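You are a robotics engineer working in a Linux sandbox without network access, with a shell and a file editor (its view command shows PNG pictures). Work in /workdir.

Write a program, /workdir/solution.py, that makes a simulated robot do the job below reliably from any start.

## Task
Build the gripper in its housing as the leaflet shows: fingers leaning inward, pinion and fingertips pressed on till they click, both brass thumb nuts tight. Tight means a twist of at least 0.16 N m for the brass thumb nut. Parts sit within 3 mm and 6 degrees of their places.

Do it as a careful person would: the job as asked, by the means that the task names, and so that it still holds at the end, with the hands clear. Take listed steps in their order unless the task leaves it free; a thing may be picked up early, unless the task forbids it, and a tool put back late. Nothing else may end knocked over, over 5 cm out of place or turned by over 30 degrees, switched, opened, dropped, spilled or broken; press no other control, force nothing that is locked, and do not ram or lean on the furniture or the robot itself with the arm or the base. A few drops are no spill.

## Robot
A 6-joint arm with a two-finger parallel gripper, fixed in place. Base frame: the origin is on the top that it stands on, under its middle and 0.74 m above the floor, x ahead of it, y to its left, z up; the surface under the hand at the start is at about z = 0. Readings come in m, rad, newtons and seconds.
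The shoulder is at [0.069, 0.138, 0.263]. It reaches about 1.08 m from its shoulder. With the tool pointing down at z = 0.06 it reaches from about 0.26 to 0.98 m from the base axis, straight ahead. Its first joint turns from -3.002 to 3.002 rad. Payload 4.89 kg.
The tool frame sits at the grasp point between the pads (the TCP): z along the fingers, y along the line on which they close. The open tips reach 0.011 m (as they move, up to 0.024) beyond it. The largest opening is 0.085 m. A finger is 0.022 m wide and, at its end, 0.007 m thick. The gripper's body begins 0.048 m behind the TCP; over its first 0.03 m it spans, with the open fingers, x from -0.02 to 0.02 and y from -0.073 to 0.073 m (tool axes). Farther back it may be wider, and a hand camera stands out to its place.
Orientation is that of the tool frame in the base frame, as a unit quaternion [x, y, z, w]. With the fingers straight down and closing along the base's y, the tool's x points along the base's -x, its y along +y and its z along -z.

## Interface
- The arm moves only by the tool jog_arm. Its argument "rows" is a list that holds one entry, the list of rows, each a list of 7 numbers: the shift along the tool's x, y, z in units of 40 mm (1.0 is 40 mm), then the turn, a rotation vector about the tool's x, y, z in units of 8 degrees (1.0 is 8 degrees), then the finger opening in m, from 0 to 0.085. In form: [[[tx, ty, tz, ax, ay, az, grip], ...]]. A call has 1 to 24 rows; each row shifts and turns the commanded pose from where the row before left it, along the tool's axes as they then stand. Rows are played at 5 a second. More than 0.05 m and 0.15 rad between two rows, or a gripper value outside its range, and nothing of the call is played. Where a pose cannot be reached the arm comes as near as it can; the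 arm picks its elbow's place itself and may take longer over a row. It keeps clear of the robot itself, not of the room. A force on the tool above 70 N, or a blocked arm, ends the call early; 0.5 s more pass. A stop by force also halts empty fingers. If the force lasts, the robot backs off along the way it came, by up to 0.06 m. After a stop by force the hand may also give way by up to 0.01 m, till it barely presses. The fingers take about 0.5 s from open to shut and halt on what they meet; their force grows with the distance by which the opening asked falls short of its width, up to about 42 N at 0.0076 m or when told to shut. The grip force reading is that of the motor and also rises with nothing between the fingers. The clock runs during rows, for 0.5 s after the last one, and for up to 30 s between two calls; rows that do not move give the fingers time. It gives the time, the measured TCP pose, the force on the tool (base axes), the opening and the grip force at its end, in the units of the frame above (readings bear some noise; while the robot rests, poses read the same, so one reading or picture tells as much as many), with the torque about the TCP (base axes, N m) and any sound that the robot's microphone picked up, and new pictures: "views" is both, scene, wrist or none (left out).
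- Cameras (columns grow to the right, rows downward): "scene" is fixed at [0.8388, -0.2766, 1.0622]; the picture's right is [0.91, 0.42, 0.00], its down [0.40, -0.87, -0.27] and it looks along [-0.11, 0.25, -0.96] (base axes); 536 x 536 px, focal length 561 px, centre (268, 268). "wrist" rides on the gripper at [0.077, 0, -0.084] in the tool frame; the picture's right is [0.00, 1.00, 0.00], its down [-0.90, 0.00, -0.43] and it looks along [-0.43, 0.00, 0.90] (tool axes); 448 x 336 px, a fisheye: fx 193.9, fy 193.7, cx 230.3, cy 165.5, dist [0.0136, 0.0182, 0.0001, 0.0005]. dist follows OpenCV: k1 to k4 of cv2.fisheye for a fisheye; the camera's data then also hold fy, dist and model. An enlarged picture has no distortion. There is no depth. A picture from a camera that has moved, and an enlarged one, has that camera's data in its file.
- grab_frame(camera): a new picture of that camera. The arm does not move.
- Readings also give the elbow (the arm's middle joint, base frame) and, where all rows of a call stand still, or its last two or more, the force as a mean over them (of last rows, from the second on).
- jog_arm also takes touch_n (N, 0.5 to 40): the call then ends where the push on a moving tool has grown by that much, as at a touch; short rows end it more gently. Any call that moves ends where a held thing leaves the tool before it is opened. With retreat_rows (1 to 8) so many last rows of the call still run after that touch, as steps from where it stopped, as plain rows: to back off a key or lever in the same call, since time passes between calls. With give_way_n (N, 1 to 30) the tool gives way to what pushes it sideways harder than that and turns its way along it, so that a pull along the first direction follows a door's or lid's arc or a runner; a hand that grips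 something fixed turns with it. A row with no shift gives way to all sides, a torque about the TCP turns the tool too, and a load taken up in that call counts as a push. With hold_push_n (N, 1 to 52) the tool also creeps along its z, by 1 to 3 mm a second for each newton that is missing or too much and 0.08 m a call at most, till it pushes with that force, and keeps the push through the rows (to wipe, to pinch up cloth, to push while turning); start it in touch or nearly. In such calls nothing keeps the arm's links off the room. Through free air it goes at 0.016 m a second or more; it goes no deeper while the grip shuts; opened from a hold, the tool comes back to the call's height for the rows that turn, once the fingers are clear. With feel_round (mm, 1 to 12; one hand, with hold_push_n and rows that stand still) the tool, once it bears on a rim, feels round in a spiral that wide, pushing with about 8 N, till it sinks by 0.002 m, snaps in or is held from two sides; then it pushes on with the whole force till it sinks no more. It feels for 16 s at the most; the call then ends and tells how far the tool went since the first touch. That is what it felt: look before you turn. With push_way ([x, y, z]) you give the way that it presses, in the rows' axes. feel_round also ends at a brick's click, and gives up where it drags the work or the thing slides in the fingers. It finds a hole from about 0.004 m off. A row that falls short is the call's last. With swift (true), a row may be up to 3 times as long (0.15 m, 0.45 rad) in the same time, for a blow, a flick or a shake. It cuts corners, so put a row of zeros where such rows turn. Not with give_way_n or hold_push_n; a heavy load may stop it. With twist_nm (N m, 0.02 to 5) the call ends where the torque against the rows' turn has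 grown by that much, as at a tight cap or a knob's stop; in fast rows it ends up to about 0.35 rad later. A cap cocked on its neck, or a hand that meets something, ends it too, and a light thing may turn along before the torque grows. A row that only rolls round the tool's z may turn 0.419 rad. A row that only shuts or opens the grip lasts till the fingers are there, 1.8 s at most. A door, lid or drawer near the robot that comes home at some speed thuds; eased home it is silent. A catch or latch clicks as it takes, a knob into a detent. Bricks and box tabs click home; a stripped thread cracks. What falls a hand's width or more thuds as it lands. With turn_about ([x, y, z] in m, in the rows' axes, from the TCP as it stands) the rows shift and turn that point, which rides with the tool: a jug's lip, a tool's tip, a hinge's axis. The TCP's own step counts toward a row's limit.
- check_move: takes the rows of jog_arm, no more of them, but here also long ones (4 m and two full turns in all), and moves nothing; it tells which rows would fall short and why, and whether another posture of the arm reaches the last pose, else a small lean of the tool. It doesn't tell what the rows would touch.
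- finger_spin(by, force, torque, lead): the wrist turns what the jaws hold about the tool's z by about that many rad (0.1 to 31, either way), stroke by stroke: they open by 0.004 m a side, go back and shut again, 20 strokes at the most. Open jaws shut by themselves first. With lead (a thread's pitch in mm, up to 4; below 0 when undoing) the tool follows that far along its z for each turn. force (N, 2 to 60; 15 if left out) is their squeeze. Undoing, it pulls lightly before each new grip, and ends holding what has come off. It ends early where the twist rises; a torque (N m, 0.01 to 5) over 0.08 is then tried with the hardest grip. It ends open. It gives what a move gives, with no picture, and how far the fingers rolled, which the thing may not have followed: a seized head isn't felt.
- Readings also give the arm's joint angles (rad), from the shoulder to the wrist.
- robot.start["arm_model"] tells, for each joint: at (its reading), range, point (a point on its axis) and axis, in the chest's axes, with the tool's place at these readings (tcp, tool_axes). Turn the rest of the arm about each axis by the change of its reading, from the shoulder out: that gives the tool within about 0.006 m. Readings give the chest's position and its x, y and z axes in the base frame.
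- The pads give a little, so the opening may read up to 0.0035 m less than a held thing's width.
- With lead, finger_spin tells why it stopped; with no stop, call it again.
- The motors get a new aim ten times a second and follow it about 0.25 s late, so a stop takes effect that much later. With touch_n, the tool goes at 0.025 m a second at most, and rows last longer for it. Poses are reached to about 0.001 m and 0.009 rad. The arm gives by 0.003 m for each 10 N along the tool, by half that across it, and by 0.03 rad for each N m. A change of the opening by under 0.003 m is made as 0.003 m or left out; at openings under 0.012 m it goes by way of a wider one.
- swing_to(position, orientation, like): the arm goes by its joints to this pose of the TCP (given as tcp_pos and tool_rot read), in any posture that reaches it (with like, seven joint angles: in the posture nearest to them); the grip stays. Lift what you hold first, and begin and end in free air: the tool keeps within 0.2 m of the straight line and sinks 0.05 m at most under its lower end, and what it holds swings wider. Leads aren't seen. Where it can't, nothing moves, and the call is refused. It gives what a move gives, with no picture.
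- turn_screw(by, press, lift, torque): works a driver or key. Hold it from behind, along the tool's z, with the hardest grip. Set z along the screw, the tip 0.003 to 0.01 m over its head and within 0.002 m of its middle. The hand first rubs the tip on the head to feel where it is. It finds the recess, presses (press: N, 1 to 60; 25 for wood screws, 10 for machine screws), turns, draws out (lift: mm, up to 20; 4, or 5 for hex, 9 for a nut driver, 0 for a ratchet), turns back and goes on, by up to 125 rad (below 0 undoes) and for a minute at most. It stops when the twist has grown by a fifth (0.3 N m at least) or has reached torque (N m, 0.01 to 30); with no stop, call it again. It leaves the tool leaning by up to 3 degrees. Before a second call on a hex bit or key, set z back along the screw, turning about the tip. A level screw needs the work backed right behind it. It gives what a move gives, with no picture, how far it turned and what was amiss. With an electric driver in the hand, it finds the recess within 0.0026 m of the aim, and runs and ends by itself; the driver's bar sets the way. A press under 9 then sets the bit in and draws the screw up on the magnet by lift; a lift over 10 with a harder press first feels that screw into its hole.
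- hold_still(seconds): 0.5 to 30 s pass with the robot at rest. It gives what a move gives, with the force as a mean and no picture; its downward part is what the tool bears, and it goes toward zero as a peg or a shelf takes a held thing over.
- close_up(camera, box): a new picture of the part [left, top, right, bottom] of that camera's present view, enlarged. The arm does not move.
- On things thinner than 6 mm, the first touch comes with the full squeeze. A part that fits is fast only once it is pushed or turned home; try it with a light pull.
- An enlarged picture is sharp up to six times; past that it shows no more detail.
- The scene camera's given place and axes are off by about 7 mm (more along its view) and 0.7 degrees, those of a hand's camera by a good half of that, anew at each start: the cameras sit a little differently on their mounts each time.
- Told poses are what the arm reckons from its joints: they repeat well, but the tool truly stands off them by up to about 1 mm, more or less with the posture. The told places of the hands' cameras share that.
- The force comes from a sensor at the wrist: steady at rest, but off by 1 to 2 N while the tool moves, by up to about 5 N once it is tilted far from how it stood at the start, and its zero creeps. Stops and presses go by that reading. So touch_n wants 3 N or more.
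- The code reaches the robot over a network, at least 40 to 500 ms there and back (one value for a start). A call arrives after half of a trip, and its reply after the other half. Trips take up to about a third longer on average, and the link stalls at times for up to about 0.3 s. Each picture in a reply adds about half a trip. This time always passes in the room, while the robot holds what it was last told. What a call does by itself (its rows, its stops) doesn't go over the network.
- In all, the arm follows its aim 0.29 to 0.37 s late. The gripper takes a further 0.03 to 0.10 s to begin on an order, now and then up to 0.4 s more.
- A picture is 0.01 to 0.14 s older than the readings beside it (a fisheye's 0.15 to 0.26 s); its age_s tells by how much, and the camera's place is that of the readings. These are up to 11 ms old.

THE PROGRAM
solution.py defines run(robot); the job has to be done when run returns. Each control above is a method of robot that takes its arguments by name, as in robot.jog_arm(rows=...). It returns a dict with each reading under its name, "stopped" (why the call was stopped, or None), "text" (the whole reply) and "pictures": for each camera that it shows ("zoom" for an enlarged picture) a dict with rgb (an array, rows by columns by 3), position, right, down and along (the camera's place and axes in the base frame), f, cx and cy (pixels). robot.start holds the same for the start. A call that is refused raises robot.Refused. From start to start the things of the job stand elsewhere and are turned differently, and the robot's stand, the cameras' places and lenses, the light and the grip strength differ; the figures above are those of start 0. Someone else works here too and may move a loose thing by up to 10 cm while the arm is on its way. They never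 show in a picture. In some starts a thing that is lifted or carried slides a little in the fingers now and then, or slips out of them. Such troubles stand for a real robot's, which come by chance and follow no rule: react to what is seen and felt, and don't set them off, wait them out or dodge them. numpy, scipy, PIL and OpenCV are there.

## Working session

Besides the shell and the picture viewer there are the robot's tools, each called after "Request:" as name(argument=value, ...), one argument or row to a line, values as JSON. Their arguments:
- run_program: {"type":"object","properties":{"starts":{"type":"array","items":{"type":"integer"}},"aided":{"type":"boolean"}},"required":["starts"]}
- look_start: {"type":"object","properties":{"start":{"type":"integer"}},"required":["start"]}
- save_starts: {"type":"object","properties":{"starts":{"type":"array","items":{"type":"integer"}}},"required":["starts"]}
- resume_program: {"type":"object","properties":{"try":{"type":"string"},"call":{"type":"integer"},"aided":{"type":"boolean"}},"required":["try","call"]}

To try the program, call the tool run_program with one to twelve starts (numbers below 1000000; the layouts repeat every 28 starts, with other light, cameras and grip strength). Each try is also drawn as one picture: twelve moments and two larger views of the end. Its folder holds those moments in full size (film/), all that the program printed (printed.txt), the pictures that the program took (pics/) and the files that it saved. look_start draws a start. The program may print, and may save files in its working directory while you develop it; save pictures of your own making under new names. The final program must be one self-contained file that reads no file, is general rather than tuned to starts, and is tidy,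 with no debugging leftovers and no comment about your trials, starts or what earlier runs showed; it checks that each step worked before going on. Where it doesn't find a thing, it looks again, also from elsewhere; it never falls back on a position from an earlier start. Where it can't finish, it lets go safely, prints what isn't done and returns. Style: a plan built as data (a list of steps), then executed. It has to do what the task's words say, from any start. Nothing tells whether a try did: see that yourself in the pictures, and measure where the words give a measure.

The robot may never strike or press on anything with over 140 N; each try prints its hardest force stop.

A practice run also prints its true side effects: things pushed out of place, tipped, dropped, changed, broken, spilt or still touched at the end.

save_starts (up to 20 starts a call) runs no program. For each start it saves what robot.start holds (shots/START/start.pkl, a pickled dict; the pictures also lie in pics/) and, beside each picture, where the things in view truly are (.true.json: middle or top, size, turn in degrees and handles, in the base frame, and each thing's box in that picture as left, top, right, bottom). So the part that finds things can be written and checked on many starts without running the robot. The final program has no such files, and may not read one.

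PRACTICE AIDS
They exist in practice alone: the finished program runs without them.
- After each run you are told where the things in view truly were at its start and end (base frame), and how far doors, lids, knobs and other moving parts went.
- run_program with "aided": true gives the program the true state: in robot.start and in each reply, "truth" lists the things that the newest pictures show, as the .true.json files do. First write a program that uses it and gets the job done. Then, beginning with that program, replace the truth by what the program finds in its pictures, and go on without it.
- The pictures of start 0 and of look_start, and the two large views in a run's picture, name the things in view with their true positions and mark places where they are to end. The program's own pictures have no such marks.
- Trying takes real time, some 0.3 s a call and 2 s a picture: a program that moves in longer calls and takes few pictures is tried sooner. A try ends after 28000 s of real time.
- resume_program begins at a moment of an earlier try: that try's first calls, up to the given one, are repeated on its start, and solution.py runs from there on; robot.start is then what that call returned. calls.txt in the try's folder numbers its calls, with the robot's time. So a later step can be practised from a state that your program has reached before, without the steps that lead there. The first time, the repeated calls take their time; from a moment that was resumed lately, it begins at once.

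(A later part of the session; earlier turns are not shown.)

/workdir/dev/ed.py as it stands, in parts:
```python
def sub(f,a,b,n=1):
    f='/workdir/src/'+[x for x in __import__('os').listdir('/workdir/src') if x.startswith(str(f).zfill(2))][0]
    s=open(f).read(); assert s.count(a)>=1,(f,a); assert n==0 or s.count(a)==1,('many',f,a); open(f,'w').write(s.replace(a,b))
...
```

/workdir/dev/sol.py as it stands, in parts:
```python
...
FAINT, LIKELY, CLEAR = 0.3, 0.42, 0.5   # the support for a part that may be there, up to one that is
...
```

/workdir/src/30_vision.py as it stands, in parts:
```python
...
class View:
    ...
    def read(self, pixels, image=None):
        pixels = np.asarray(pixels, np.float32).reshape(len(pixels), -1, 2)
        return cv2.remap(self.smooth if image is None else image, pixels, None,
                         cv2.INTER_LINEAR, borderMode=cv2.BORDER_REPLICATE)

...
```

```bash
cd /workdir && cat src/70_bench.py
```

```text
# ---------------------------------------------------------------- the bench

RIM = 0.08                              # the height of the housing's walls
SIGHT = unit(np.array([-0.2, 0, 1]))    # a line of sight past the fingers, in the tool frame
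LEANS = [0, 0.2, *(size * 1j ** quarter for size in (0.4, 0.7) for quarter in np.arange(0, 4, 0.5))]
SURVEY = [(way * x, y, 0) for way, y in ((1, -0.05), (-1, 0.13), (1, -0.23)) for x in np.linspace(-0.33, 0.33, 5)]
FAINT, LIKELY, CLEAR = 0.3, 0.42, 0.5   # the support for a part that may be there, up to one that is
SOUGHT = (FINGER, TIP, PINION, NUT, ROLLER, SERVO, RACK, COVER)


def overlap(a, b):
    inside = a.kind.shape.distance(apply(inv(a.pose) @ b.pose, b.kind.shape.cloud))
    return inside.min() < -1.5 * MM or norm(a.middle - b.middle) < 0.01


def likeliest(things, kind):
    return max((thing for thing in things if thing.kind is kind), key=lambda thing: thing.support, default=None)


class Bench:
    """What is known of the things on the bench, and the ways to look at them."""

    def __init__(self, arm):
        self.arm = arm
        self.housing = self.leaflet = self.held = None
        self.loose, self.fitted = [], []
        self.fallen = set()     # the kinds of which a part may lie any way up
        self.hints = []         # spots where such a part may lie askew
        self.barred = []

    @property
    def table(self):
        return self.housing.pose[2, 3]

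    def fixed_bodies(self):
        return [self.housing.body, self.leaflet.body, *(thing.body for thing in self.fitted),
                (NEXT_LEAFLET, self.housing.pose)]

    def bodies(self, but=None):
        return self.fixed_bodies() + [thing.body for thing in self.loose if thing is not but]

    def room(self, but=None):
        return Room(self.housing.pose, self.bodies(but), self.barred)

    @contextmanager
    def attempting(self, tool):
        """If there is trouble in getting to this pose or working there, it is barred till the next part is taken."""
        try:
            yield
        except Trouble:
            self.barred.append(tool)
            raise

    def travel(self, goal):
        """Take the tool to a pose by a clear way; where that is narrow, go slowly and stop at a touch."""
        arm, room, opening = self.arm, self.room(), max(self.arm.gap, self.arm.opening)
        poses = room.route(arm.aim, goal, opening, self.held)
        if poses is None:
            raise Trouble("there is no clear way for the arm")
        near = [room.clearance(pose, opening, self.held, -1, True) < 0.012 for pose in (arm.aim, *poses)]
        for narrow, leg in groupby(range(len(poses)), lambda i: near[i] or near[i + 1]):
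            stopped = arm.follow([poses[i] for i in leg], rest=2, **{"touch_n": 12} if narrow else {})
            if stopped:
                raise Trouble(f"the arm stopped on its way: {stopped}")

    def sighting(self, point, distance, lean, roll):
        """The tool's pose that has the camera at this distance from the point.

        The lean is a complex number: radians away from the shoulder, and to the left.
        """
        outward = unit((point - SHOULDER) * (1, 1, 0))
        along = -frame(turn=np.imag(lean) * outward + np.real(lean) * cross(outward, EZ))[:3, 2]
        tool = frame(point)
        for _ in range(3):
            tool = rolled(tool[:3, 3], along, roll)
            tool[:3, 3] = point - tool[:3, :3] @ (distance * SIGHT + self.arm.mount[:3, 3])
        return tool

    def face(self, points, distance, but=None, slant=0.0, unlike=()):
        """Take the camera to where it sees these points best: at about this slant, and unlike some earlier views."""
        arm, room, bodies, middle = self.arm, self.room(), self.bodies(but), points.mean(0)
        now = roll_of(arm.tool)

        def cost(tool):
            eye = apply(tool, arm.mount[:3, 3])
            way = unit(eye - middle)
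            return (abs(np.arccos(way[2]) - slant) + 0.3 * tilt_of(tool) + 0.06 * abs(roll_of(tool) - now)
                    + 2 * hidden(eye, points, bodies).mean()
                    + 5 * sum(max(0, way @ unit(view.eye - middle) - 0.75) for view in unlike))

        for farther in (0, 0.05, 0.1, 0.15):
            tools = [self.sighting(middle, distance + farther, lean, roll)
                     for lean, roll in product(LEANS, np.linspace(-2.8, 2.8, 9))]
            for tool in sorted((tool for tool in tools if arm_points(tool) is not None), key=cost):
                if not room.bars(tool) and room.clearance(tool, arm.gap, self.held) > 0.015:
                    with self.attempting(tool):
                        return self.travel(tool)
        raise Trouble("the camera cannot get to look there")

    def get_to_know(self):
        self.arm.opening = WIDEST
        self.arm.come_round()
        self.find_fixtures()
        self.calibrate()
        self.survey()

    def find_fixtures(self):
        """Find the housing and the leaflet behind it; if they do not show, lift the hand and use its camera too."""
        arm = self.arm
        for attempt in range(5):
            if attempt % 2:
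                arm.rise(0.06, rest=2)
            view = arm.wrist_view(np.array([0.7, 0, 0]), 0.4) if attempt in (2, 4) else arm.scene_view()
            housing, view = find_housing(view)
            if housing.support >= 0.47:
                ways = [(pose, find_leaflet(view, pose)) for pose in (housing.pose, housing.pose @ spin(np.pi))]
                merits = [support(view, HOUSING.shape, pose) + leaflet.support for pose, leaflet in ways]
                housing.pose, self.leaflet = ways[np.argmax(merits)]
                self.housing = housing
                return
        raise Trouble("the housing is not to be seen")

    def calibrate(self):
        """Look at the housing from all round and at the pads, to learn its true pose and that of the hand's camera."""
        arm, housing, room = self.arm, self.housing, self.room()
        leaflet, facing = inv(housing.pose) @ self.leaflet.pose, spin(turn_of(housing.pose)[2])
        views, sights, pad_views = [], [], []
        for lean, roll in ((0, -2.4), (0.4, -1.6), (0, -0.8), (-0.3, 0), (0, 0.8), (0.4, 1.6), (0, 2.4)):
            foot = np.mean([sight.pose[:3, 3] for sight in (housing, *sights[-2:])], 0)
            tool = self.sighting(foot + 0.07 * EZ, 0.24, lean, roll)
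            if room.clearance(tool, arm.gap) < 0.015:
                continue
            self.travel(tool)
            view = arm.wrist_view(foot + 0.07 * EZ, 0.095)
            sight = match(view, HOUSING, foot * (1, 1, 0), 0.05, [facing], 10 * DEG)
            if sight.support > FAINT:
                views.append(view)
                sights.append(sight)
            if len(views) % 3 == 1:
                pad_views.append(arm.wrist_view(tool[:3, 3], 0.065))
        if len(views) < 4:
            raise Trouble("the housing does not show from close by")
        housing.pose, error = fit_housing_and_mount(views, *guess_housing_and_mount(views, sights), 0.5 * DEG)
        error = inv(arm.told_mount) @ fit_mount(pad_views, arm.told_mount @ error)
        housing.pose, arm.mount_error = fit_housing_and_mount(views, housing.pose, error, 0)
        self.leaflet.pose = housing.pose @ leaflet

    def notice(self, view, least=FAINT):
        """Bring the list of loose parts up to date with a picture; those in full view need the least support."""
        view = bare = view.among(self.fixed_bodies())

        def in_full_view(thing):
            return bare.shows(apply(thing.pose, thing.kind.shape.cloud)).mean() > 0.9

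        for thing in filter(in_full_view, self.loose):
            thing.pose = fit_pose(thing.kind.shape, [view], thing.pose, ON_TABLE, 3 * MM)
            thing.support = likeness(view, thing.kind, thing.pose)
        view = view.among([thing.body for thing in self.loose if thing.support >= CLEAR])
        for kind in SOUGHT:
            rests = kind.rests if kind in self.fallen else kind.rests[:kind.usual]
            for spot in spots_for(view, kind, self.table):
                x, y, _ = apply(inv(self.housing.pose), spot)
                if -0.53 < x < 0.47 and abs(y) < WALL:
                    thing = match(view, kind, spot, 0.015 + 0.2 * kind.shape.radius, rests)
                    if self.enter(thing) and thing.support >= CLEAR:
                        view = view.among([thing.body])
                    elif kind in self.fallen:
                        self.hints.append(replace(thing, pose=frame(spot) @ kind.rests[0]))
        self.loose = [thing for thing in self.loose if thing.support >= least or not in_full_view(thing)]

    def enter(self, thing):
        """Add a part to the loose ones, unless something likelier has its place."""
        if thing.support < FAINT or overlap(self.housing, thing):
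            return False
        rivals = [other for other in self.loose if overlap(thing, other)]
        if any(other.support > thing.support for other in rivals):
            return False
        self.loose = [other for other in self.loose if other not in rivals] + [thing]
        return True

    def look_over(self, point):
        with suppress(Trouble):
            self.face(point[None], 0.27)
            self.notice(self.arm.wrist_view(point, 0.135))

    def survey(self, shift=(0, 0, 0), until=None):
        """Look over the table round the housing, if wanted only till a part of some kind is seen."""
        for spot in SURVEY:
            self.look_over(apply(self.housing.pose, np.add(spot, shift)))
            if any(thing.kind is until and thing.support >= CLEAR for thing in self.loose):
                return

    def inspect(self, guess, slant=0.3):
        """Look closely at a part and its neighbours; gives the part as it really lies (or None), and the picture."""
        kind, radius, facing = guess.kind, guess.kind.shape.radius, guess.pose[:3, 2]
        self.face(apply(guess.pose, kind.shape.skin[::8]), 0.2, guess, slant)
        self.notice(self.arm.wrist_view(guess.middle, 0.11), LIKELY)
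        guess = min((thing for thing in self.loose if thing.kind is kind and norm(thing.middle - guess.middle) < 0.03),
                    key=lambda thing: norm(thing.middle - guess.middle), default=guess)
        self.loose = [thing for thing in self.loose if thing is not guess]
        sure = [thing.body for thing in self.loose if thing.support >= CLEAR and not overlap(thing, guess)]
        view = self.arm.wrist_view(guess.middle, radius + 0.02).among(self.fixed_bodies() + sure)
        thing = match(view, kind, np.r_[guess.middle[:2], self.table], 0.01 + 0.1 * radius, kind.rests, thorough=True)
        return self.accept(thing, CLEAR, facing), view

    def accept(self, thing, least, facing):
        """The part, now listed in place of whatever was thought to lie there; None if its support is too small."""
        if thing.support < least:
            return None
        thing.suppose_facing(facing)
        self.loose = [other for other in self.loose if not overlap(thing, other)] + [thing]
        return thing

    def misfit(self, thing):
        """How far a part is from just touching the table or other things."""
        others = [other.body for other in self.loose if not overlap(thing, other)]
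        room = Room(self.housing.pose, self.fixed_bodies() + others)
        return abs(min(room.gap_to(*thing.body), room.height_of(*thing.body)))

    def study(self, kind, point, rise=None):
        """Look from three sides for a part that may lie any way: on the table, or within some rise of a point."""
        radius, views = kind.shape.radius, []
        if rise is None:
            point, rise = np.r_[point[:2], self.table + 0.004 + radius / 2], radius / 2
        aside = 0.008 + 0.5 * radius
        for slant in (0, 0.55, 0.55):
            self.face(point[None], 0.23, slant=slant, unlike=views)
            views.append(self.arm.wrist_view(point, radius + aside + 0.6 * rise).among(self.fixed_bodies()))
        thing = match_askew(views, kind, guesses_askew(views, kind, point, (aside, aside, rise)), self.misfit)
        return self.accept(thing, LIKELY, EZ), views[0]

    def spots_on_housing(self, kind):
        """Points on the housing where a part of this kind may lie: its colour, where no such part belongs."""
        top = apply(self.housing.pose, (0, 0, RIM + 0.005))
        self.face(top[None], 0.25)
        view = self.arm.wrist_view(top, 0.135)
        alike = [thing.body for thing in self.fitted if thing.kind.colour == kind.colour]
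        colour = "yellow" if kind is NUT else kind.colour   # steel glares like brass
        evidence = (view.colours[colour] & ~view.colours["black"] & ~view.cover_mask(alike + view.blockers, 2)
                    & view.cover_mask([self.housing.body], 0 if kind.colour == "grey" else 12))
        return [view.point_at(pixel, top[2])
                for pixel in clusters(evidence, 2 * kind.shape.radius / view.pixel_size(top), 0.04, 2)]

    def sightings(self, kind, left):
        """Close looks at ever less likely places for a part; each gives the part (or None) and a picture."""
        if left:
            yield self.inspect(left)
            yield self.study(kind, left.middle)
        for shift, slant in ((None, 0.3), ((0, 0, 0), 0.5), ((-0.1, 0.08, 0), 0), ((0.08, -0.06, 0), 0.6)):
            if shift:
                self.survey(shift, until=kind)
                self.fallen.add(kind)
            if kind in self.fallen:
                for spot in self.spots_on_housing(kind):
                    yield self.study(kind, spot, 0.035)
            for _ in range(5):
                if guess := likeliest(self.loose, kind):
                    yield self.inspect(guess, slant)
            for _ in range(3):
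                if hint := likeliest(self.hints, kind):
                    self.hints = [other for other in self.hints if norm(other.middle - hint.middle) > 0.03]
                    yield self.study(kind, hint.middle)

    def find(self, kind, left=None):
        """A loose part of this kind and a close picture of it; if one was just left somewhere, that one."""
        for thing, view in self.sightings(kind, left):
            if thing:
                return thing, view
        raise Trouble(f"no {kind.name} is to be seen")
```

```bash
cd /workdir && cat dev/t54.py && cat dev/ed.py && cat build.sh && cat dev/log.py && cat dev/stats.sh dev/brief.sh
```

```text
from dbg import *
import glob,os
runs=['056_start115']+[os.path.basename(r) for r in sorted(glob.glob('../runs/05[2346]*'))if '113' not in r and '115' not in r]
for r in runs[int(sys.argv[1])::2]:
    d=load(r); idx=[i for i,m in enumerate(d['views']) if m['tag'].startswith('calibrate')][:10]
    H=d['H']; views=[d['V'][i] for i in idx if d['V'][i].shows(apply(H,[(0,0,0.08)]))[0] and abs(d['V'][i].pixels(apply(H,[(0,0,0.07)]))-224).max()<90]
    t0=time.time(); off=np.random.normal(0,0.012,3)*(1,1,0)
    sights=[match(v,HOUSING,H[:3,3]*(1,1,0)+off,0.05,[spin(turn_of(H)[2]+0.03)],10*DEG) for v in views]
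    h,e=guess_housing_and_mount(views,sights); h2,e2=fit_housing_and_mount(views,h,e,0.5*DEG)
    sup=lambda p: np.array([support(v.moved(v.camera@e2@inv(v.camera)),HOUSING.shape,p) for v in views])
    print(r,len(views),np.array([s.support for s in sights]),'guess off',(h-h2)[:2,3]/MM,e[:2,3]/MM,'fit',(h2-H)[:3,3]/MM,e2[:3,3]/MM,turn_of(e2)/DEG,'%.2f flipped %.2f'%(sup(h2).mean(),sup(h2@spin(np.pi)).mean()),'%.0fs'%(time.time()-t0),flush=True)
def sub(f,a,b,n=1):
    f='/workdir/src/'+[x for x in __import__('os').listdir('/workdir/src') if x.startswith(str(f).zfill(2))][0]
    s=open(f).read(); assert s.count(a)>=1,(f,a); assert n==0 or s.count(a)==1,('many',f,a); open(f,'w').write(s.replace(a,b))
def between(f,a,b,new):
    f='/workdir/src/'+[x for x in __import__('os').listdir('/workdir/src') if x.startswith(str(f).zfill(2))][0]
    s=open(f).read(); i=s.index(a); j=s.index(b,i+1) if b else len(s); open(f,'w').write(s[:i]+new+s[j:])
#!/bin/bash
cd /workdir; cat src/[0-9]*.py > dev/sol.py
if [ -n "$1" ]; then cat dev/sol.py "$@" > solution.py; else cp dev/sol.py solution.py; fi


# ---- dev logging
import pickle, time, base64
np.set_printoptions(precision=2, suppress=True, linewidth=170)
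LOG, CHECK, TAG = [], {}, ['']
ALLK = {k.name: k for k in (*SOUGHT, HOUSING, LEAFLET)}
class Counted:
    def __init__(self, robot, n=0):
        self.r, self.n, self.start, self.Refused, self.t = robot, n, robot.start, robot.Refused, 0
    def __getattr__(self, name):
        def f(**k):
            self.n += 1
            r = getattr(self.r, name)(**k)
            self.t = r.get('time_s', self.t); self.last = r
            if name not in ('jog_arm', 'close_up', 'grab_frame') or r['stopped'] or r.get('heard') or 'hold_push_n' in k or VERBOSE[0]:
                extra = {a: b for a, b in r.items() if a not in ('stopped', 'text', 'pictures', 'time_s', 'tcp_pos', 'tool_rot', 'force', 'torque', 'finger_gap', 'grasp_force', 'joint angles', 'elbow', 'chest position', 'chest axes', 'truth') and not a.startswith(('joints allow', 'stopped in'))}
                if name != 'close_up': print(f'   #{self.n} {name}', {a: b for a, b in k.items() if a != 'rows'}, '|', str(r['stopped']).split('; the commanded')[0], '|', extra, 'z %.1f' % (r['tcp_pos'][2] * 1000), 'F', r['force'], 'gap %.1f' % (r['finger_gap'] * 1000))
            return r
        return f
VERBOSE = [False]
import builtins, sys as _s, traceback as _tb
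def print(*a, **k):
    builtins.print(*a, **k)
    if a and str(a[0]).startswith('Trouble') and _s.exc_info()[0] is not Trouble: builtins.print('BUG', _tb.format_exc()[-700:])
_wv = Arm.wrist_view
def _logged(self, point, radius):
    import sys
    v = _wv(self, point, radius)
    f = sys._getframe(1); tag = f.f_code.co_name + '<' + f.f_back.f_code.co_name.replace('g', '', f.f_back.f_code.co_name == 'g')
    LOG.append(dict(rgb=v.rgb, camera=v.camera, focal=v.focal, centre=v.centre + 0.5, tool=self.tool, gap=self.gap, t=self.robot.t, n=self.robot.n, tag=tag, step=TAG[0]))
    return v
Arm.wrist_view = _logged
def six(p): return np.r_[p[:3, 3] / MM, turn_of(p) / DEG]
def pack(t): return t and (t.kind.name, t.pose, t.support)
def unpack(t): return t and Thing(ALLK[t[0]], t[1], t[2])
def checkpoint(w, name):
    b, a = w.bench, w.arm
    CHECK[name] = pickle.dumps(dict(n=a.robot.n, housing=pack(b.housing), leaflet=pack(b.leaflet), held=pack(b.held), loose=[pack(t) for t in b.loose],
        seats={k: (s, pack(t)) for k, (s, t) in w.done.items()}, fallen=[k.name for k in b.fallen], grip=w.hand.grip and vars(w.hand.grip),
        arm={k: v for k, v in vars(a).items() if k not in ('robot', 'lens')}, lens={**a.lens, 'rgb': np.zeros((336, 448, 0))}))
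    print(f'== {name} call {a.robot.n} t {a.robot.t} cpu {time.process_time():.0f}')
def restore(robot, blob):
    c = pickle.loads(base64.b64decode(blob))
    a = Arm.__new__(Arm); vars(a).update(c['arm']); a.robot = Counted(robot, c['n']); a.lens = c['lens']
    b = Bench(a); w = Builder(b)
    b.housing, b.leaflet, b.held, b.loose = unpack(c['housing']), unpack(c['leaflet']), unpack(c['held']), [unpack(t) for t in c['loose']]
    w.done = {k: (s, unpack(t)) for k, (s, t) in c['seats'].items()}; b.fitted = [t for _, t in w.done.values()]
    b.fallen = {ALLK[k] for k in c['fallen']}; w.hand.grip = c['grip'] and Grip(**c['grip'])
    return w
def dump(**k):
    pickle.dump(dict(views=LOG, check=CHECK, **k), open('log.pkl', 'wb'))
def after(cls, name):
    def deco(f):
        orig = getattr(cls, name)
        def g(self, *a, **k):
            pre = self.bench.held.pose if name == 'see_held' else None
            r = orig(self, *a, **k)
            try: f(self, r, *a[:f.__code__.co_argcount - 2 - (name == 'see_held')], **({'pre': pre} if name == 'see_held' else {}))
            except Exception as e: print('HOOK', name, repr(e))
            return r
        setattr(cls, name, g)
    return deco
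@after(Hand, 'see_held')
def _(self, r, pre):
    h = self.bench.held; LOG[-1].update(kind=h.kind.name, before=pre, after=h.pose)
    if apart(h.pose,pre)[0]>0.8*MM or apart(h.pose,pre)[1]>DEG: print('   SLID', np.r_[(h.pose - pre)[:3, 3] / MM, turn_of(h.pose @ inv(pre)) / DEG], 'q %.2f gap %.1f' % (h.support, self.arm.gap / MM), 'pic', len(LOG) - 1)
@after(Hand, 'take')
def _(self, r, thing, grip, view):
    h = self.bench.held; pass
    print('   took w%.0f tilt %.0f' % (grip.width / MM, tilt_of(self.arm.tool) / DEG), np.r_[(h.pose - grip.hold)[:3, 3] / MM, turn_of(h.pose @ inv(grip.hold)) / DEG], 'q %.2f gap %.1f' % (h.support, self.arm.gap / MM), 'pic', len(LOG) - 1)
@after(Builder, 'line_up')
def _(self, seen, step, seat): print('   lined', six(inv(seen) @ self.hand.carried.pose), 'seen', six(inv(seat) @ seen)[:3], 'pic', len(LOG) - 1)
def _entered(self, seen, step, seat): self.seat = seat; print('   entered', six(inv(seen) @ self.hand.carried.pose))
after(Builder, 'enter')(_entered); after(Builder, 'mesh')(_entered)
@after(Builder, 'lower_to')
def _(self, r, seat):
    if self.bench.held.kind is RACK: print('   dab', six(inv(seat) @ self.hand.carried.pose)[:3], self.arm.robot.last['force'])
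@after(Builder, 'keep_track_of')
def _(self, r, name):
    meant, t = self.done[name]
    if t.kind in PLAY: print('   tracked', name, six(inv(meant) @ t.pose)[[0, 1, 5]], 'pic', len(LOG) - 1)
@after(Builder, 'press')
def _(self, r, seen): print('   pressed', r, six(inv(seen) @ self.hand.carried.pose)[:3])
@after(Builder, 'screw')
def _(self, r, seen): print('   screwed', r, '%.1f' % (seen / MM))
@after(Builder, 'measure')
def _(self, r, t): LOG[-1].update(found=pack(t)); print('   measured', six(inv(self.seat) @ t.pose), 'q %.2f' % t.support, 'pic', len(LOG) - 1)
@after(Bench, 'inspect')
def _(self, r, guess):
    t = r[0]; LOG[-1].update(found=pack(t))
    print('   inspect', guess.kind.name, 'q %.2f' % guess.support, '->', t and '%.2f %s up %.2f' % (t.support, (t.middle / MM).round(), t.pose[2, 2]), 'pic', len(LOG) - 1)
def show_loose(b):
    print('loose:', '; '.join('%s %.2f (%.0f %.0f)' % (t.kind.name[-5:], t.support, *t.middle[:2] / MM) for t in b.loose if t.kind is not ROLLER))
@after(Bench, 'calibrate')
def _(self, r): print('housing', six(self.housing.pose), 'mount', six(self.arm.mount_error))
_co = Builder.carry_out
def _carry(self, step):
    if step.name in self.done: return
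    if len(self.done) >= globals().get('UPTO', 99): return
    TAG[0] = step.name
    if not CHECK: show_loose(self.bench)
    if step.name not in CHECK: checkpoint(self, step.name)
    return _co(self, step)
Builder.carry_out = _carry
_run, _B = run, Builder
def run(robot):
    import sys, io, traceback
    g = globals(); keep = []; out, buf = sys.stdout, io.StringIO(); sys.stdout = buf
    try:
        if 'BLOB' in g:
            w = restore(robot, BLOB); keep.append(w); w.bench.get_to_know = lambda: None
            if 'SLIPPED' in g:
                kind = PLAN[len(w.done)].kind; w.arm.robot.n = SLIPPED; w.arm.note(robot.start); w.arm.aim = w.arm.tool
                w.bench.loose.remove(max((t for t in w.bench.loose if t.kind is kind), key=lambda t: t.support))
                w.bench.held = Thing(kind, frame()); w.hand.grip = Grip(frame(), 0.03, 0.04, 0); w.hand.recover()
            g['Arm'], g['Bench'], g['Builder'] = (lambda r: w.arm), (lambda a: w.bench), (lambda b: w)
            _run(robot)
        else:
            g['Builder'] = lambda b: keep.append(_B(b)) or keep[0]
            _run(Counted(robot))
    except Exception: print('CRASH', traceback.format_exc()[-900:])
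    finally:
        sys.stdout = out; open('full.txt', 'w').write(buf.getvalue())
        print('\n'.join(l for l in buf.getvalue().split('\n') if not l.startswith(('   ', '==', 'The ', 'loose', 'housing')) or 'SLID' in l)[-1200:], 'done', len(keep[0].done))
        b = keep[0].bench
        dump(H=b.housing and b.housing.pose, L=b.leaflet and b.leaflet.pose, E=b.arm.mount_error)
@after(Bench, 'study')
def _(self, r, kind, point):
    t = r[0]; LOG[-1].update(study=(kind.name, point), found=pack(t), fitted=[pack(t) for t in self.fitted], loose=[pack(x) for x in self.loose if x is not t])
    print('   study', kind.name, (point / MM).round(), '->', t and '%.2f %s up %s' % (t.support, (t.middle / MM).round(), t.pose[2, :3]), 'pic', len(LOG) - 1, 'cpu %.0f' % time.process_time())
_fo = Arm.follow
def _follow(self, poses, rest=0, **g):
    r = _fo(self, poses, rest, **g)
    if poses and (not r or r == 'it fell short'):
        d, a = apart(poses[-1], self.tool)
        if d > 3 * MM or a > 1.5 * DEG: print('   OFF', r, '%.1f mm %.1f deg' % (d / MM, a / DEG), len(poses), rest, g, 'at', self.tool[:3, 3], 'call', self.robot.n)
    return r
Arm.follow = _follow
_wu = Room.way_up
def _way_up(self, *a):
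    r = _wu(self, *a)
    if r[1:]: print('   DRAWN OUT %.0f' % (apart(r[0], r[1])[0] / MM))
    return r
Room.way_up = _way_up
@after(Hand, 'drag')
def _(self, r, t): print('   DRAGGED', t.kind.name, 'to', (t.middle / MM).round(), 'tilt %.0f' % (tilt_of(self.arm.tool) / DEG), 'call', self.arm.robot.n)
#!/bin/bash
# clicks, nut stops, worst measured offsets
for d in /workdir/runs/$1*; do echo "$(basename $d): snaps $(grep -c "'heard': 'snap'" $d/full.txt) twist $(grep -c 'twist at the wrist rose' $d/full.txt) other-heard $(grep -o "'heard': '[a-z, ]*'" $d/full.txt | grep -v snap | sort | uniq -c | tr -s ' \n' ' ') feel $(grep -c feel_round $d/full.txt) pressedFalse $(grep -c 'pressed False' $d/full.txt) measured $(grep -c measured $d/full.txt) minq $(grep measured $d/full.txt | grep -o 'q 0.[0-9]*' | sort | head -1) took $(grep -c took $d/full.txt) $(grep took $d/full.txt | grep -o 'q 0.[0-9]*' | sort | head -2 | tr '\n' ' ') inspect $(grep -o -- '-> 0.[0-9]*' $d/full.txt | sort | head -2| tr '\n' ' ') None $(grep -c -- '-> None' $d/full.txt) study $(grep -c '   study' $d/full.txt)"; done
#!/bin/bash
grep -v "^The \|^loose\|jog_arm {'touch_n': [34]}\|hold_push_n': \(2\|1[0248]\|2[25]\)}.*| None | {'mean force': [^h]*$\|lined\|entered\|finger_spin\|^housing" /workdir/runs/$1*/full.txt | sed 's/\[[-0-9. ]*\] q 0/q 0/; s/ cpu.*//; s/; the commanded.*//' | cut -c1-150
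```

```bash
cd /workdir && cat src/30_vision.py
```

```text
# ---------------------------------------------------------------- pictures

VIVID = ("orange", "teal")  # nothing else near a part of such a colour is likely to have it


def camera_pose(picture):
    pose = axes_frame(picture["right"], picture["down"], picture["along"], picture["position"])
    return frame(pose[:3, 3], turn_of(pose))


def hidden(eye, points, bodies):
    """Which points lie behind one of the bodies (shape, pose)."""
    behind = np.zeros(len(points), bool)
    for shape, pose in bodies:
        back = inv(pose)
        behind |= shape.hides(apply(back, eye), apply(back, points), 0.5 * MM)
    return behind


class View:
    """An undistorted picture, its camera, and the bodies (shape, pose) that may be in the way."""

    def __init__(self, rgb, camera, focal, centre, blockers=()):
        self.rgb, self.camera, self.focal = rgb, camera, focal
        self.centre = np.array(centre, float) - 0.5
        self.eye = camera[:3, 3]
        self.blockers = list(blockers)
        self.smooth = cv2.GaussianBlur(rgb.astype(np.float32), (0, 0), 0.8)

    def pixels(self, points):
        local = (points - self.eye) @ self.camera[:3, :3]
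        return self.centre + self.focal * local[..., :2] / np.maximum(local[..., 2:], 1e-3)

    def point_at(self, pixel, height):
        """The point at this height that the pixel shows."""
        ray = self.camera[:3, :3] @ [*(pixel - self.centre), self.focal]
        return self.eye + ray * (height - self.eye[2]) / min(ray[2], -1e-3)

    def pixel_size(self, point):
        return (point - self.eye) @ self.camera[:3, 2] / self.focal

    def shows(self, points):
        """Which points are in the picture and not behind a blocker."""
        pixels = self.pixels(points)
        shown = ((pixels > 3) & (pixels < np.array(self.rgb.shape[1::-1]) - 4)).all(1)
        return shown & ~hidden(self.eye, points, self.blockers)

    def among(self, bodies):
        """The same picture, with more bodies that may be in the way."""
        view = copy(self)
        view.blockers = self.blockers + bodies
        return view

    def moved(self, shift):
        """The same picture, as if taken from a camera that is moved so."""
        return View(self.rgb, shift @ self.camera, self.focal, self.centre + 0.5, self.blockers)

    def outline(self, shape, pose, chosen):
        """The pixels of these edge points, and the edges' normals there."""
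        pixels = self.pixels(apply(pose, shape.points[chosen]))
        ahead = self.pixels(apply(pose, shape.points[chosen] + 0.1 * MM * shape.along[chosen]))
        return pixels, unit(ahead - pixels)[:, ::-1] * (1, -1)

    def read(self, pixels, image=None):
        pixels = np.asarray(pixels, np.float32).reshape(len(pixels), -1, 2)
        return cv2.remap(self.smooth if image is None else image, pixels, None,
                         cv2.INTER_LINEAR, borderMode=cv2.BORDER_REPLICATE)

    def find_edges(self, pixels, normals, reach):
        """How far along each normal the likeliest edge lies, and a weight for it."""
        steps = np.arange(-np.ceil(reach) - 2, np.ceil(reach) + 3)
        lines = pixels[:, None] + normals[:, None] * steps[:, None]
        along = normals[:, None, ::-1] * (1, -1)
        profile = sum(self.read(lines + along * side) for side in (-1.5, 0, 1.5)) / 3
        slope = norm(profile[:, 2:] - profile[:, :-2], axis=2) / 2
        before, here, after = slope[:, :-2], slope[:, 1:-1], slope[:, 2:]
        steps = steps[2:-2]
        merit = (here >= before) * (here >= after) * np.sqrt(here) * np.exp(-(steps / reach) ** 2)
        best = np.arange(len(pixels)), merit.argmax(1)
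        curve = np.minimum(before[best] - 2 * here[best] + after[best], -1e-6)
        offsets = steps[best[1]] + np.clip((before[best] - after[best]) / (2 * curve), -0.5, 0.5)
        return offsets, (merit[best] > 0) * np.clip((here[best] - 1.5) / 6, 0, 1)

    @cached_property
    def grain(self):
        """The edges' directions as complex numbers of doubled angle, up to 1 in size."""
        dx, dy = (cv2.Sobel(self.smooth, -1, *order, scale=1 / 8) for order in ((1, 0), (0, 1)))
        xx, xy, yy = (cv2.GaussianBlur((a * b).sum(2), (0, 0), 1)
                      for a, b in ((dx, dx), (dx, dy), (dy, dy)))
        return (xx - yy + 2j * xy) / (xx + yy + 4 * np.median(xx + yy) + 25)

    def overhead(self, point, half_width, step):
        """The surroundings of a point, as if the camera looked straight down."""
        size = 2 * int(half_width / step) + 1
        focal = (self.eye[2] - point[2]) / step
        camera = axes_frame(EX, -EY, -EZ, self.eye)
        grid = np.mgrid[:size, :size].transpose(2, 1, 0) - size // 2
        places = point + step * grid @ np.array([EX, -EY])
        blur = 0.4 * step / self.pixel_size(point)
        rgb = self.read(self.pixels(places), cv2.GaussianBlur(self.rgb, (0, 0), blur))
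        return View(rgb, camera, focal, size / 2 - (point - self.eye)[:2] * (1, -1) / step)

    @cached_property
    def colours(self):
        """For each colour of the parts, which pixels may be of it."""
        hue, depth, light = cv2.cvtColor(self.smooth, cv2.COLOR_RGB2HSV).transpose(2, 0, 1)
        hue = (hue + 20) % 360 - 20
        ground = np.percentile(light, 70)
        vivid = (depth > 0.4) & (light > 25)
        yellow = ((depth > 0.3) | ((depth > 0.1) & (light > 235))) & (light > 25) & (hue > 31) & (hue < 70)
        glare = light > max(235, (ground + 255) / 2)
        black = (light < 0.65 * ground) & (depth < 0.55)
        return {"orange": vivid & (hue > 9) & (hue < 31),
                "yellow": yellow,
                "brass": yellow | glare,
                "teal": vivid & (hue > 150) & (hue < 195),
                "black": black,
                "dark": black | (vivid & (hue < 9)),
                "grey": (depth < 0.33) & (light > 0.3 * ground)}

    def cover_mask(self, bodies, margin):
        """The pixels that the bodies cover, grown by so many pixels."""
        mask = np.zeros(self.rgb.shape[:2], np.uint8)
        for shape, pose in bodies:
            for piece in shape.pieces:
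                pixels = np.clip(self.pixels(apply(pose, piece)), -5000, 5000)
                cv2.fillConvexPoly(mask, cv2.convexHull(pixels.round().astype(np.int32)), 1)
        return cv2.dilate(mask, np.ones((2 * margin + 1,) * 2, np.uint8)) > 0


def edges_in(view, shape, pose):
    chosen = shape.edges_seen(apply(inv(pose), view.eye))
    return chosen[view.shows(apply(pose, shape.points[chosen]))]


def fit_edges(shape, views, place, spread, reach, rounds=8):
    """Find the numbers x for which the shape at place(x, view) lies on the views' edges.

    Each number is expected within its spread of zero; reach is how far off
    the edges may be at first.
    """
    spread = np.array(spread, float)
    x = np.zeros(len(spread))
    for reach in np.geomspace(reach, 0.4 * MM, rounds):
        slopes, misses, weights, scales = [], [], [], []
        for view in views:
            pose = place(x * spread, view)
            chosen = edges_in(view, shape, pose)
            if len(chosen) < 10:
                continue
            pixels, normals = view.outline(shape, pose, chosen)
            span = max(2.0, reach / view.pixel_size(apply(pose, shape.middle)))
            miss, weight = view.find_edges(pixels, normals, span)
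            moved = [view.pixels(apply(place((x + 0.01 * step) * spread, view), shape.points[chosen]))
                     for step in np.eye(len(x))]
            slopes.append(((np.array(moved) - pixels) * normals).sum(2).T / 0.01)
            misses.append(miss)
            weights.append(0.2 * weight)
            scales.append(np.full(len(miss), span / 3))
        if not slopes:
            break
        slope, miss, weight, scale = map(np.concatenate, (slopes, misses, weights, scales))
        change = np.zeros(len(x))
        for _ in range(5):
            trusted = slope.T * weight / (1 + ((slope @ change - miss) / scale) ** 2) ** 2
            change = np.linalg.solve(trusted @ slope + np.eye(len(x)), trusted @ miss - x)
        x += change
    return x * spread


def fit_pose(shape, views, pose, spread, reach, axes=np.eye(4), swell=0.1 * MM):
    """The pose, refined; the spread holds three shifts and three turns in the given axes.

    The shape may seem larger or smaller by about the swell, so that its size tells little of its distance.
    """
    pivot, basis = apply(pose, shape.middle), axes[:3, :3]

    def place(x, _):
        grown = frame(-x[6] * shape.middle) @ np.diag([1 + x[6]] * 3 + [1])
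        return nudged(pose, pivot, np.r_[basis @ x[:3], basis @ x[3:6]]) @ grown

    x = fit_edges(shape, views, place, (*spread, swell / shape.radius), reach)
    return place(np.r_[x[:6], 0], None)


def counter_grain(pixels, normals, blur):
    """The conjugate of the grain that these edges would give in a picture with this much blur."""
    tree = KDTree(pixels)
    pairs = tree.sparse_distance_matrix(tree, 2.5 * blur, output_type="ndarray")
    weights = np.exp(-0.5 * (pairs["v"] / blur) ** 2)
    sums = np.zeros(len(pixels), np.complex64)
    np.add.at(sums, pairs["i"], (weights * (normals @ (1, -1j))[pairs["j"]] ** 2).astype(np.complex64))
    return sums / np.bincount(pairs["i"], weights).astype(np.float32)


def support(view, shape, pose):
    """The share of a shape's edges that the picture bears out."""
    facing = shape.edges_seen(apply(inv(pose), view.eye), 900)
    chosen = facing[view.shows(apply(pose, shape.points[facing]))]
    if len(chosen) < 20:
        return 0.0
    pixels, normals = view.outline(shape, pose, chosen)
    slack = max(0.8, 0.3 * MM / view.pixel_size(apply(pose, shape.middle)))
    miss, weight = view.find_edges(pixels, normals, 2 * slack)
    columns, rows = pixels.round().astype(int).T
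    wanted = counter_grain(pixels, normals, 1.6)
    aligned = (abs(np.angle(view.grain[rows, columns] * wanted)) < 50 * DEG) | (abs(wanted) < 0.3)
    on_edge = (abs(miss) < slack) & (weight > 0) & aligned
    return on_edge.mean() * min(1.0, len(chosen) / len(facing) / 0.4)


def silhouette_match(view, thing):
    """How far a part's silhouette and the patch of its colour are the same, from 0 to 1."""
    near = view.cover_mask([thing.body], int(4 * MM / view.pixel_size(thing.middle)) + 1)
    covered, coloured = view.cover_mask([thing.body], 0), view.colours[thing.kind.colour] & near
    return (covered & coloured).sum() / max(1, (covered | coloured).sum())


def likeness(view, kind, pose):
    """How well edges and colours bear out a part on the table, from 0 to 1."""
    skin = kind.shape.skin_seen(apply(inv(pose), view.eye))
    skin = skin[view.shows(apply(pose, skin))]
    columns, rows = view.pixels(apply(pose, skin)).round().astype(int).T
    share = min(1.0, view.colours[kind.colour][rows, columns].sum() / max(1, len(rows)) / 0.7)
    if kind.brass_top:
        top = skin[:, 2] > kind.brass_top * MM
        brass = view.colours["brass"][rows, columns][top] if top.any() else view.colours["yellow"][rows, columns]
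        share *= 1 if brass.any() == top.any() else 0.6
    if kind.colour in VIVID:
        margin = int(1.5 * MM / view.pixel_size(pose[:3, 3])) + 1
        fringe = view.cover_mask([(kind.shape, pose)], 2 * margin) & ~view.cover_mask([(kind.shape, pose)], margin)
        share *= max(0.6, 1 - 1.5 * (view.colours[kind.colour] & fringe).sum() / max(1, fringe.sum()))
    return share * support(view, kind.shape, pose)


ON_TABLE = (10 * MM, 10 * MM, 0.05 * MM, 1e-5, 1e-5, 10 * DEG)
SEEN_FROM_AFAR = (10 * MM, 10 * MM, 15 * MM, 0.7 * DEG, 0.7 * DEG, 3 * DEG)


class Grain:
    """The grain round a point as seen from above, for trying a shape at all shifts up to some radius."""

    def __init__(self, view, shape, middle, radius, step):
        self.shape, self.shifts = shape, int(radius / step) + 1
        slant = norm(middle - view.eye) / (view.eye[2] - middle[2])
        self.top = view.overhead(middle, radius + 1.15 * slant * shape.radius + 3 * step, step)
        self.windows = sliding_window_view(self.top.grain.astype(np.complex64), (2 * self.shifts + 1,) * 2)
        self.blur = 1.6 * max(1, view.pixel_size(middle) / step)

    def scores(self, pose, most):
        """How well so many of the shape's edge points go with the grain, for each shift in rows and columns."""
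        chosen = self.shape.edges_seen(apply(inv(pose), self.top.eye), most)
        pixels, normals = self.top.outline(self.shape, pose, chosen)
        columns, rows = np.clip(pixels.round().astype(int) - self.shifts, 0, len(self.windows) - 1).T
        wanted = counter_grain(pixels, normals, self.blur)
        return np.tensordot(wanted, self.windows[rows, columns], 1).real / abs(wanted).sum()


def guesses_for(view, kind, rest, near, radius, sweep):
    """The poses of this rest, within the radius of a point, that go best with the picture's grain."""
    shape = kind.shape
    step = (shape.radius + 0.022) / 65
    grain = Grain(view, shape, near + apply(rest, shape.middle)[2] * EZ, radius, step)
    fold = kind.fold if abs(rest[2, 2]) > 0.99 else 1
    half = min(sweep, np.pi / fold)
    found = []
    for yaw in np.linspace(-half, half, int(half * shape.radius / step / 1.25) + 2)[:-1]:
        pose = frame(near, yaw * EZ) @ rest
        scores = grain.scores(pose, 170 + 30 * fold)
        row, column = np.subtract(np.unravel_index(scores.argmax(), scores.shape), grain.shifts)
        found.append((scores.max(), frame((step * column, -step * row, 0)) @ pose))
    least = max(0.12, 0.75 * max(score for score, _ in found))
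    peaks = [(score, pose) for i, (score, pose) in enumerate(found)
             if score >= max(least, found[i - 1][0], found[(i + 1) % len(found)][0])]
    peaks.sort(key=lambda peak: -peak[0])
    return [fit_pose(shape, [view], pose, ON_TABLE, 2.5 * step) for _, pose in peaks[:4]]


def match(view, kind, near, radius, rests, sweep=np.pi, thorough=False):
    """The likeliest part of this kind on the table within the radius of a point; odd rests count for less.

    A thorough match, for a close picture, also tries the best poses a little shifted and a quarter turned.
    """
    def judged(pose):
        usual = any(kind.lies_like(pose, rest) for rest in kind.rests[:kind.usual])
        thing = Thing(kind, pose, likeness(view, kind, pose) * (1 if usual else 0.9))
        silhouette = silhouette_match(view, thing) if thorough and kind.colour in VIVID else 1
        # A pose that accounts for more edges is the likelier one.
        merits[thing] = thing.support * len(edges_in(view, kind.shape, pose)) ** 0.2 * silhouette ** 2
        return thing

    merits = {}
    by_rest = [[judged(pose) for pose in guesses_for(view, kind, rest, near, radius, sweep)] for rest in rests]
    if thorough:
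        leaders = sorted((max(things, key=merits.get) for things in by_rest if things), key=merits.get)
        rivals = [*product(sorted(merits, key=merits.get)[-4:], [0]), *product(leaders[-4:], [np.pi / 2])]
        for (rival, turn), x, y in product(rivals, *[(-1.2 * MM, 0, 1.2 * MM)] * 2):
            pose = nudged(rival.pose, rival.middle, (x, y, 0, 0, 0, turn))
            judged(fit_pose(kind.shape, [view], pose, ON_TABLE, 1.2 * MM))
    return max(merits, key=merits.get, default=Thing(kind, frame(near), 0.0))


def places_of_colour(views, kind, points):
    """Those of the points that lie amid the part's colour in the pictures."""
    shares = []
    for view in views:
        width = int(kind.shape.radius / view.pixel_size(points.mean(0))) + 1
        coloured = cv2.blur(view.colours[kind.colour].astype(np.float32), (width, width))
        columns, rows = np.clip(view.pixels(points), 0, len(coloured) - 1).astype(int).T
        shares.append(coloured[rows, columns])
    share = np.mean(shares, 0)
    return points[share >= 0.6 * min(share.max(), 0.6)]


def guesses_askew(views, kind, near, reach):
    """The poses, any way up and with the middle within reach (x, y, z) of a point, that go best with the grain."""
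    shape = kind.shape
    step = shape.radius / 22
    grid = np.stack(np.meshgrid(*(np.arange(-far, far, 1.2 * step) for far in reach)), -1).reshape(-1, 3)
    points = places_of_colour(views, kind, near + grid)
    near, grains, lookups = points.mean(0), [], []
    for view in views:
        rays, to_near = points - view.eye, near - view.eye
        shifts = rays[:, :2] * to_near[2] / rays[:, 2:] - to_near[:2]
        grains.append(Grain(view, shape, near, abs(shifts).max(), step))
        lookups.append(tuple((shifts[:, ::-1] * (-1, 1) / step).round().astype(int).T + grains[-1].shifts))
    found = []
    for leaning, yaw in product(kind.leanings, np.arange(0, 360, 9) * DEG):
        pose = frame(near, yaw * EZ) @ leaning
        scores = sum(grain.scores(pose, 110)[lookup] for grain, lookup in zip(grains, lookups))
        found.append((scores.max(), frame(points[scores.argmax()], yaw * EZ) @ leaning))
    poses = []
    for _, pose in sorted(found, key=lambda guess: -guess[0]):
        if not any(are_alike(kind, pose, other) for other in poses):
            poses.append(pose)
        if len(poses) == 30:
            return poses
    return poses


def are_alike(kind, pose, other):
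    turns = np.einsum("nij,ij->n", (pose @ kind.twins)[:, :3, :3], other[:3, :3])
    near = norm(apply(pose, kind.shape.middle) - apply(other, kind.shape.middle)) < kind.shape.radius / 4
    return near and turns.max() > 1 + 2 * np.cos(14 * DEG)


def match_askew(views, kind, poses, misfit):
    """The likeliest part in several pictures, refined from these poses; misfit tells how far one is from resting."""
    shape = kind.shape
    spread = (*[0.2 * shape.radius] * 3, *[10 * DEG] * 3)

    def refined(pose, reach):
        pose = fit_pose(shape, views, pose, spread, reach * shape.radius)
        doubt = np.interp(misfit(Thing(kind, pose)), (1.5 * MM, 5 * MM), (1, 0.5))
        return Thing(kind, pose, doubt * np.mean([likeness(view, kind, pose) for view in views]))

    things = [refined(pose, 0.12) for pose in poses]
    for _ in range(2):
        things.sort(key=lambda thing: -thing.support)
        things += [refined(nudged(rival.pose, rival.middle, np.r_[0, 0, 0, 6 * DEG * turn]), 0.06)
                   for rival in things[:3] for turn in (*np.eye(3), *-np.eye(3))]
    return max(things, key=lambda thing: thing.support)


def clusters(evidence, width, least, most=12):
    """The pixels round which the evidence is thickest, in windows of this width."""
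    evidence = evidence.astype(np.float32)
    width = max(3, int(width))
    for _ in range(most):
        density = cv2.blur(evidence, (width, width), borderType=cv2.BORDER_CONSTANT)
        if density.max() < least:
            return
        row, column = np.unravel_index(density.argmax(), density.shape)
        top, left = max(0, row - width // 2), max(0, column - width // 2)
        window = evidence[top:row + width // 2 + 1, left:column + width // 2 + 1]
        yield np.argwhere(window).mean(0)[::-1] + (left, top)
        window[:] = 0


def spots_for(view, kind, table):
    """Points on the table that may hold such a part: its colour, near edges of several directions."""
    scale = view.pixel_size(view.point_at(view.centre, table))
    window = (int(0.016 / scale) | 1,) * 2
    free = ~view.cover_mask(view.blockers, 4)
    grain = view.grain * (abs(view.grain) > 0.35) * free
    channels = cv2.blur(np.dstack([abs(grain), grain.real, grain.imag]), window)
    busy = (channels[..., 0] - norm(channels[..., 1:], axis=2) > 0.06).astype(np.uint8)
    evidence = view.colours[kind.colour] & free & (cv2.dilate(busy, np.ones(window)) > 0)
    height = kind.shape.middle[2]
    for pixel in clusters(evidence, 2 * kind.shape.radius / scale, 0.08):
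        yield view.point_at(pixel, table + height) - height * EZ


def find_housing(view):
    """The likeliest housing among the dark things in the arm's reach, and the view with its camera set right by it."""
    width = 0.11 / view.pixel_size(view.point_at(view.centre, 0))
    light = view.smooth.max(2)
    ground = cv2.morphologyEx(light, cv2.MORPH_CLOSE, np.ones((int(width),) * 2, np.uint8))
    found = [(Thing(HOUSING, frame(), 0.0), view)]
    for pixel in clusters(light < 0.65 * ground, width, 0.3, 16):
        spot = view.point_at(pixel, 0.06) * (1, 1, 0)
        if 0.4 < norm(spot) < 1.1 and spot[0] > -0.3:
            pose = match(view, HOUSING, spot, 0.04, HOUSING.rests[:1]).pose
            seen = fit_pose(HOUSING.shape, [view], pose, SEEN_FROM_AFAR, 5 * MM)
            found.append((Thing(HOUSING, pose, likeness(view, HOUSING, seen)), view.moved(pose @ inv(seen))))
    return max(found, key=lambda pair: pair[0].support)


def find_leaflet(view, housing):
    """The likeliest leaflet behind a housing in this pose."""
    facing = spin(turn_of(housing)[2]) @ LEAFLET.rests[0]
    return match(view, LEAFLET, apply(housing, (0, 0.24, 0)), 0.1, [facing], 25 * DEG)


def guess_housing_and_mount(views, sights):
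    """The housing's pose and the camera's sideways shift on its mount, from where each picture shows the housing."""
    rows, sides = [], []
    for view, sight in zip(views, sights):
        across = view.camera[:2, :2].T
        rows.append(sight.support ** 2 * np.c_[across, -np.eye(2)])
        sides.append(sight.support ** 2 * across @ sight.pose[:2, 3])
    x, y, right, down = np.linalg.lstsq(np.vstack(rows), np.concatenate(sides))[0]
    best = max(sights, key=lambda sight: sight.support)
    return frame((x, y, 0), turn_of(best.pose)), frame((right, down, 0))


def fit_housing_and_mount(views, housing, mount_error, turn_spread):
    """The housing's pose and the error of the camera's mount, refined from pictures taken all round it."""
    pivot = apply(housing, HOUSING.shape.middle)

    def place(x, view):
        return view.camera @ inv(view.camera @ mount_error @ frame(x[6:9], x[9:])) @ nudged(housing, pivot, x[:6])

    spread = (5 * MM, 5 * MM, 0.3 * MM, 0.03 * DEG, 0.03 * DEG, 2 * DEG, *[4 * MM] * 3, *[turn_spread] * 3)
    x = fit_edges(HOUSING.shape, views, place, spread, 8 * MM, 14)
    if np.median([support(view, HOUSING.shape, place(x, view)) for view in views]) < 0.4:
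        raise Trouble("the pictures of the housing do not agree")
    return nudged(housing, pivot, x[:6]), mount_error @ frame(x[6:9], x[9:])


def fit_mount(views, mount):
    """The camera's pose in the tool frame, refined from pictures of the open pads."""
    pads = pads_shape()
    views = [View(view.rgb, mount, view.focal, view.centre + 0.5) for view in views]
    pose = fit_pose(pads, views, np.eye(4), (*[2 * MM] * 3, *[DEG] * 3), 2.5 * MM, swell=0)
    return inv(pose) @ mount if any(support(view, pads, pose) > 0.5 for view in views) else mount
```

```bash
cd /workdir/dev && cat > /tmp/e1.py <<'EOF'
from ed import *
sub(70,"if sight.support > FAINT:","if sight.support > FAINT / 2:")
EOF
python -c "exec(open('/tmp/e1.py').read())" && cd .. && ./build.sh dev/log.py && python dev/lint.py; cat dev/t52.py; cat dev/dbg.py; ls shots | wc -l
```

```text
stored only set()
unknown attr set()
long [] lines 2267
from dbg import *
import os
HL=pickle.load(open('HL28.pkl','rb')); part=int(sys.argv[1]); out={}
ids=sorted(int(x) for x in os.listdir('/workdir/shots'))[::-1][part::2]
T0=time.time()
for s in ids:
    if time.time()-T0>520: break
    st=pickle.load(open(f'/workdir/shots/{s}/start.pkl','rb')); H,L=HL[s%28]
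    p=st['pictures']['scene']; v=View(p['rgb'],camera_pose(p),p['f'],(p['cx'],p['cy']))
    width = 0.11 / v.pixel_size(v.point_at(v.centre, 0)); light=v.smooth.max(2)
    ground = cv2.morphologyEx(light, cv2.MORPH_CLOSE, np.ones((int(width),) * 2, np.uint8))
    rows=[]
    for n,px in enumerate(clusters(light<0.65*ground,width,0.3,12)):
        sp=v.point_at(px,0.06)*(1,1,0)
        if not 0.4<norm((sp-SHOULDER)[:2])<1.1 or sp[0]<-0.2: continue
        t=match(v,HOUSING,sp,0.04,HOUSING.rests[:1])
        p2=fit_pose(HOUSING.shape,[v],t.pose,(10*MM,10*MM,15*MM,0.7*DEG,0.7*DEG,3*DEG),5*MM)
        true=norm((t.pose-H)[:2,3])<0.05
        ls=[find_leaflet(v,q).support for q in (t.pose,t.pose@spin(np.pi))] if t.support>0.2 else [0,0]
        if true and t.pose[:2,0]@H[:2,0]<0: ls=ls[::-1]
        rows.append((n,true,t.support,likeness(v,HOUSING,p2),*ls,norm((t.pose-H)[:2,3]),np.arcsin(np.cross(t.pose[:3,0],H[:3,0])[2])/DEG,norm((sp-SHOULDER)[:2])))
    out[s]=np.array(rows,float).reshape(-1,9)
pickle.dump(out,open(f'/tmp/hs{part}.pkl','wb')); print(len(out),len(ids))
import pickle, numpy as np, cv2, json, time, sys
from PIL import Image
from sol import *
np.set_printoptions(precision=2,suppress=True,linewidth=170)
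def overlay(view,items,scale=1,text=''):
    im=cv2.resize(view.rgb,None,fx=scale,fy=scale,interpolation=cv2.INTER_CUBIC).copy()
    for sh,pose in items:
        for u in view.pixels(apply(pose,sh.points[edges_in(view,sh,pose)])):
            x,y=np.round((u+.5)*scale-.5).astype(int); im[y:y+1,x:x+1]=(0,255,0)
    cv2.putText(im,text,(3,14),0,0.45,(255,0,0),1)
    return im
def sheet(tiles,out,cols,size=None):
    size=size or tiles[0].shape[0]
    tiles=[cv2.resize(t,(size,size),interpolation=cv2.INTER_AREA) if t.shape[:2]!=(size,size) else t for t in tiles]
    while len(tiles)%cols: tiles.append(tiles[0]*0)
    Image.fromarray(np.vstack([np.hstack(tiles[i:i+cols]) for i in range(0,len(tiles),cols)])).save(out)
def load(run):
    d=pickle.load(open(f'/workdir/runs/{run}/log.pkl','rb'))
    d['V']=[View(v['rgb'],v['camera'],v['focal'],v['centre'],[(hand_solid(round(v['gap']/MM),camera=False),v['tool'])]) for v in d['views']]
    return d
def resid(view,shape,pose):
    ch=edges_in(view,shape,pose); px,n=view.outline(shape,pose,ch); m,w=view.find_edges(px,n,2.5); return np.median(abs(m[w>0.3]))*view.pixel_size(apply(pose,shape.middle))*1000
KINDS=(SERVO,PINION,RACK,COVER,NUT,FINGER,TIP)
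def truth(layout):
    tr={}
    for c in('scene','wrist'):
        for x in json.load(open(f'/workdir/shots/{layout%28}/pics/000_{c}.true.json'))['things']: tr[x['name'],tuple(x['centre'])]=x
    return list(tr.values())
NAME={'servo':SERVO,'toothed rack':RACK,'gripper finger':FINGER,'cover plate':COVER,'pinion':PINION,'fingertip':TIP,'brass thumb nut':NUT,'roller':ROLLER}
def true_thing(x,off=0):
    k=NAME[x['name']]; rest=k.rests[1 if x['tilt']>45 else 0]
    p=spin((x['yaw']+off)*DEG)@rest; m=apply(p,k.shape.middle)
    return Thing(k,frame((x['centre'][0]-m[0],x['centre'][1]-m[1],x['foot_top_z'][0]))@p)
190
```

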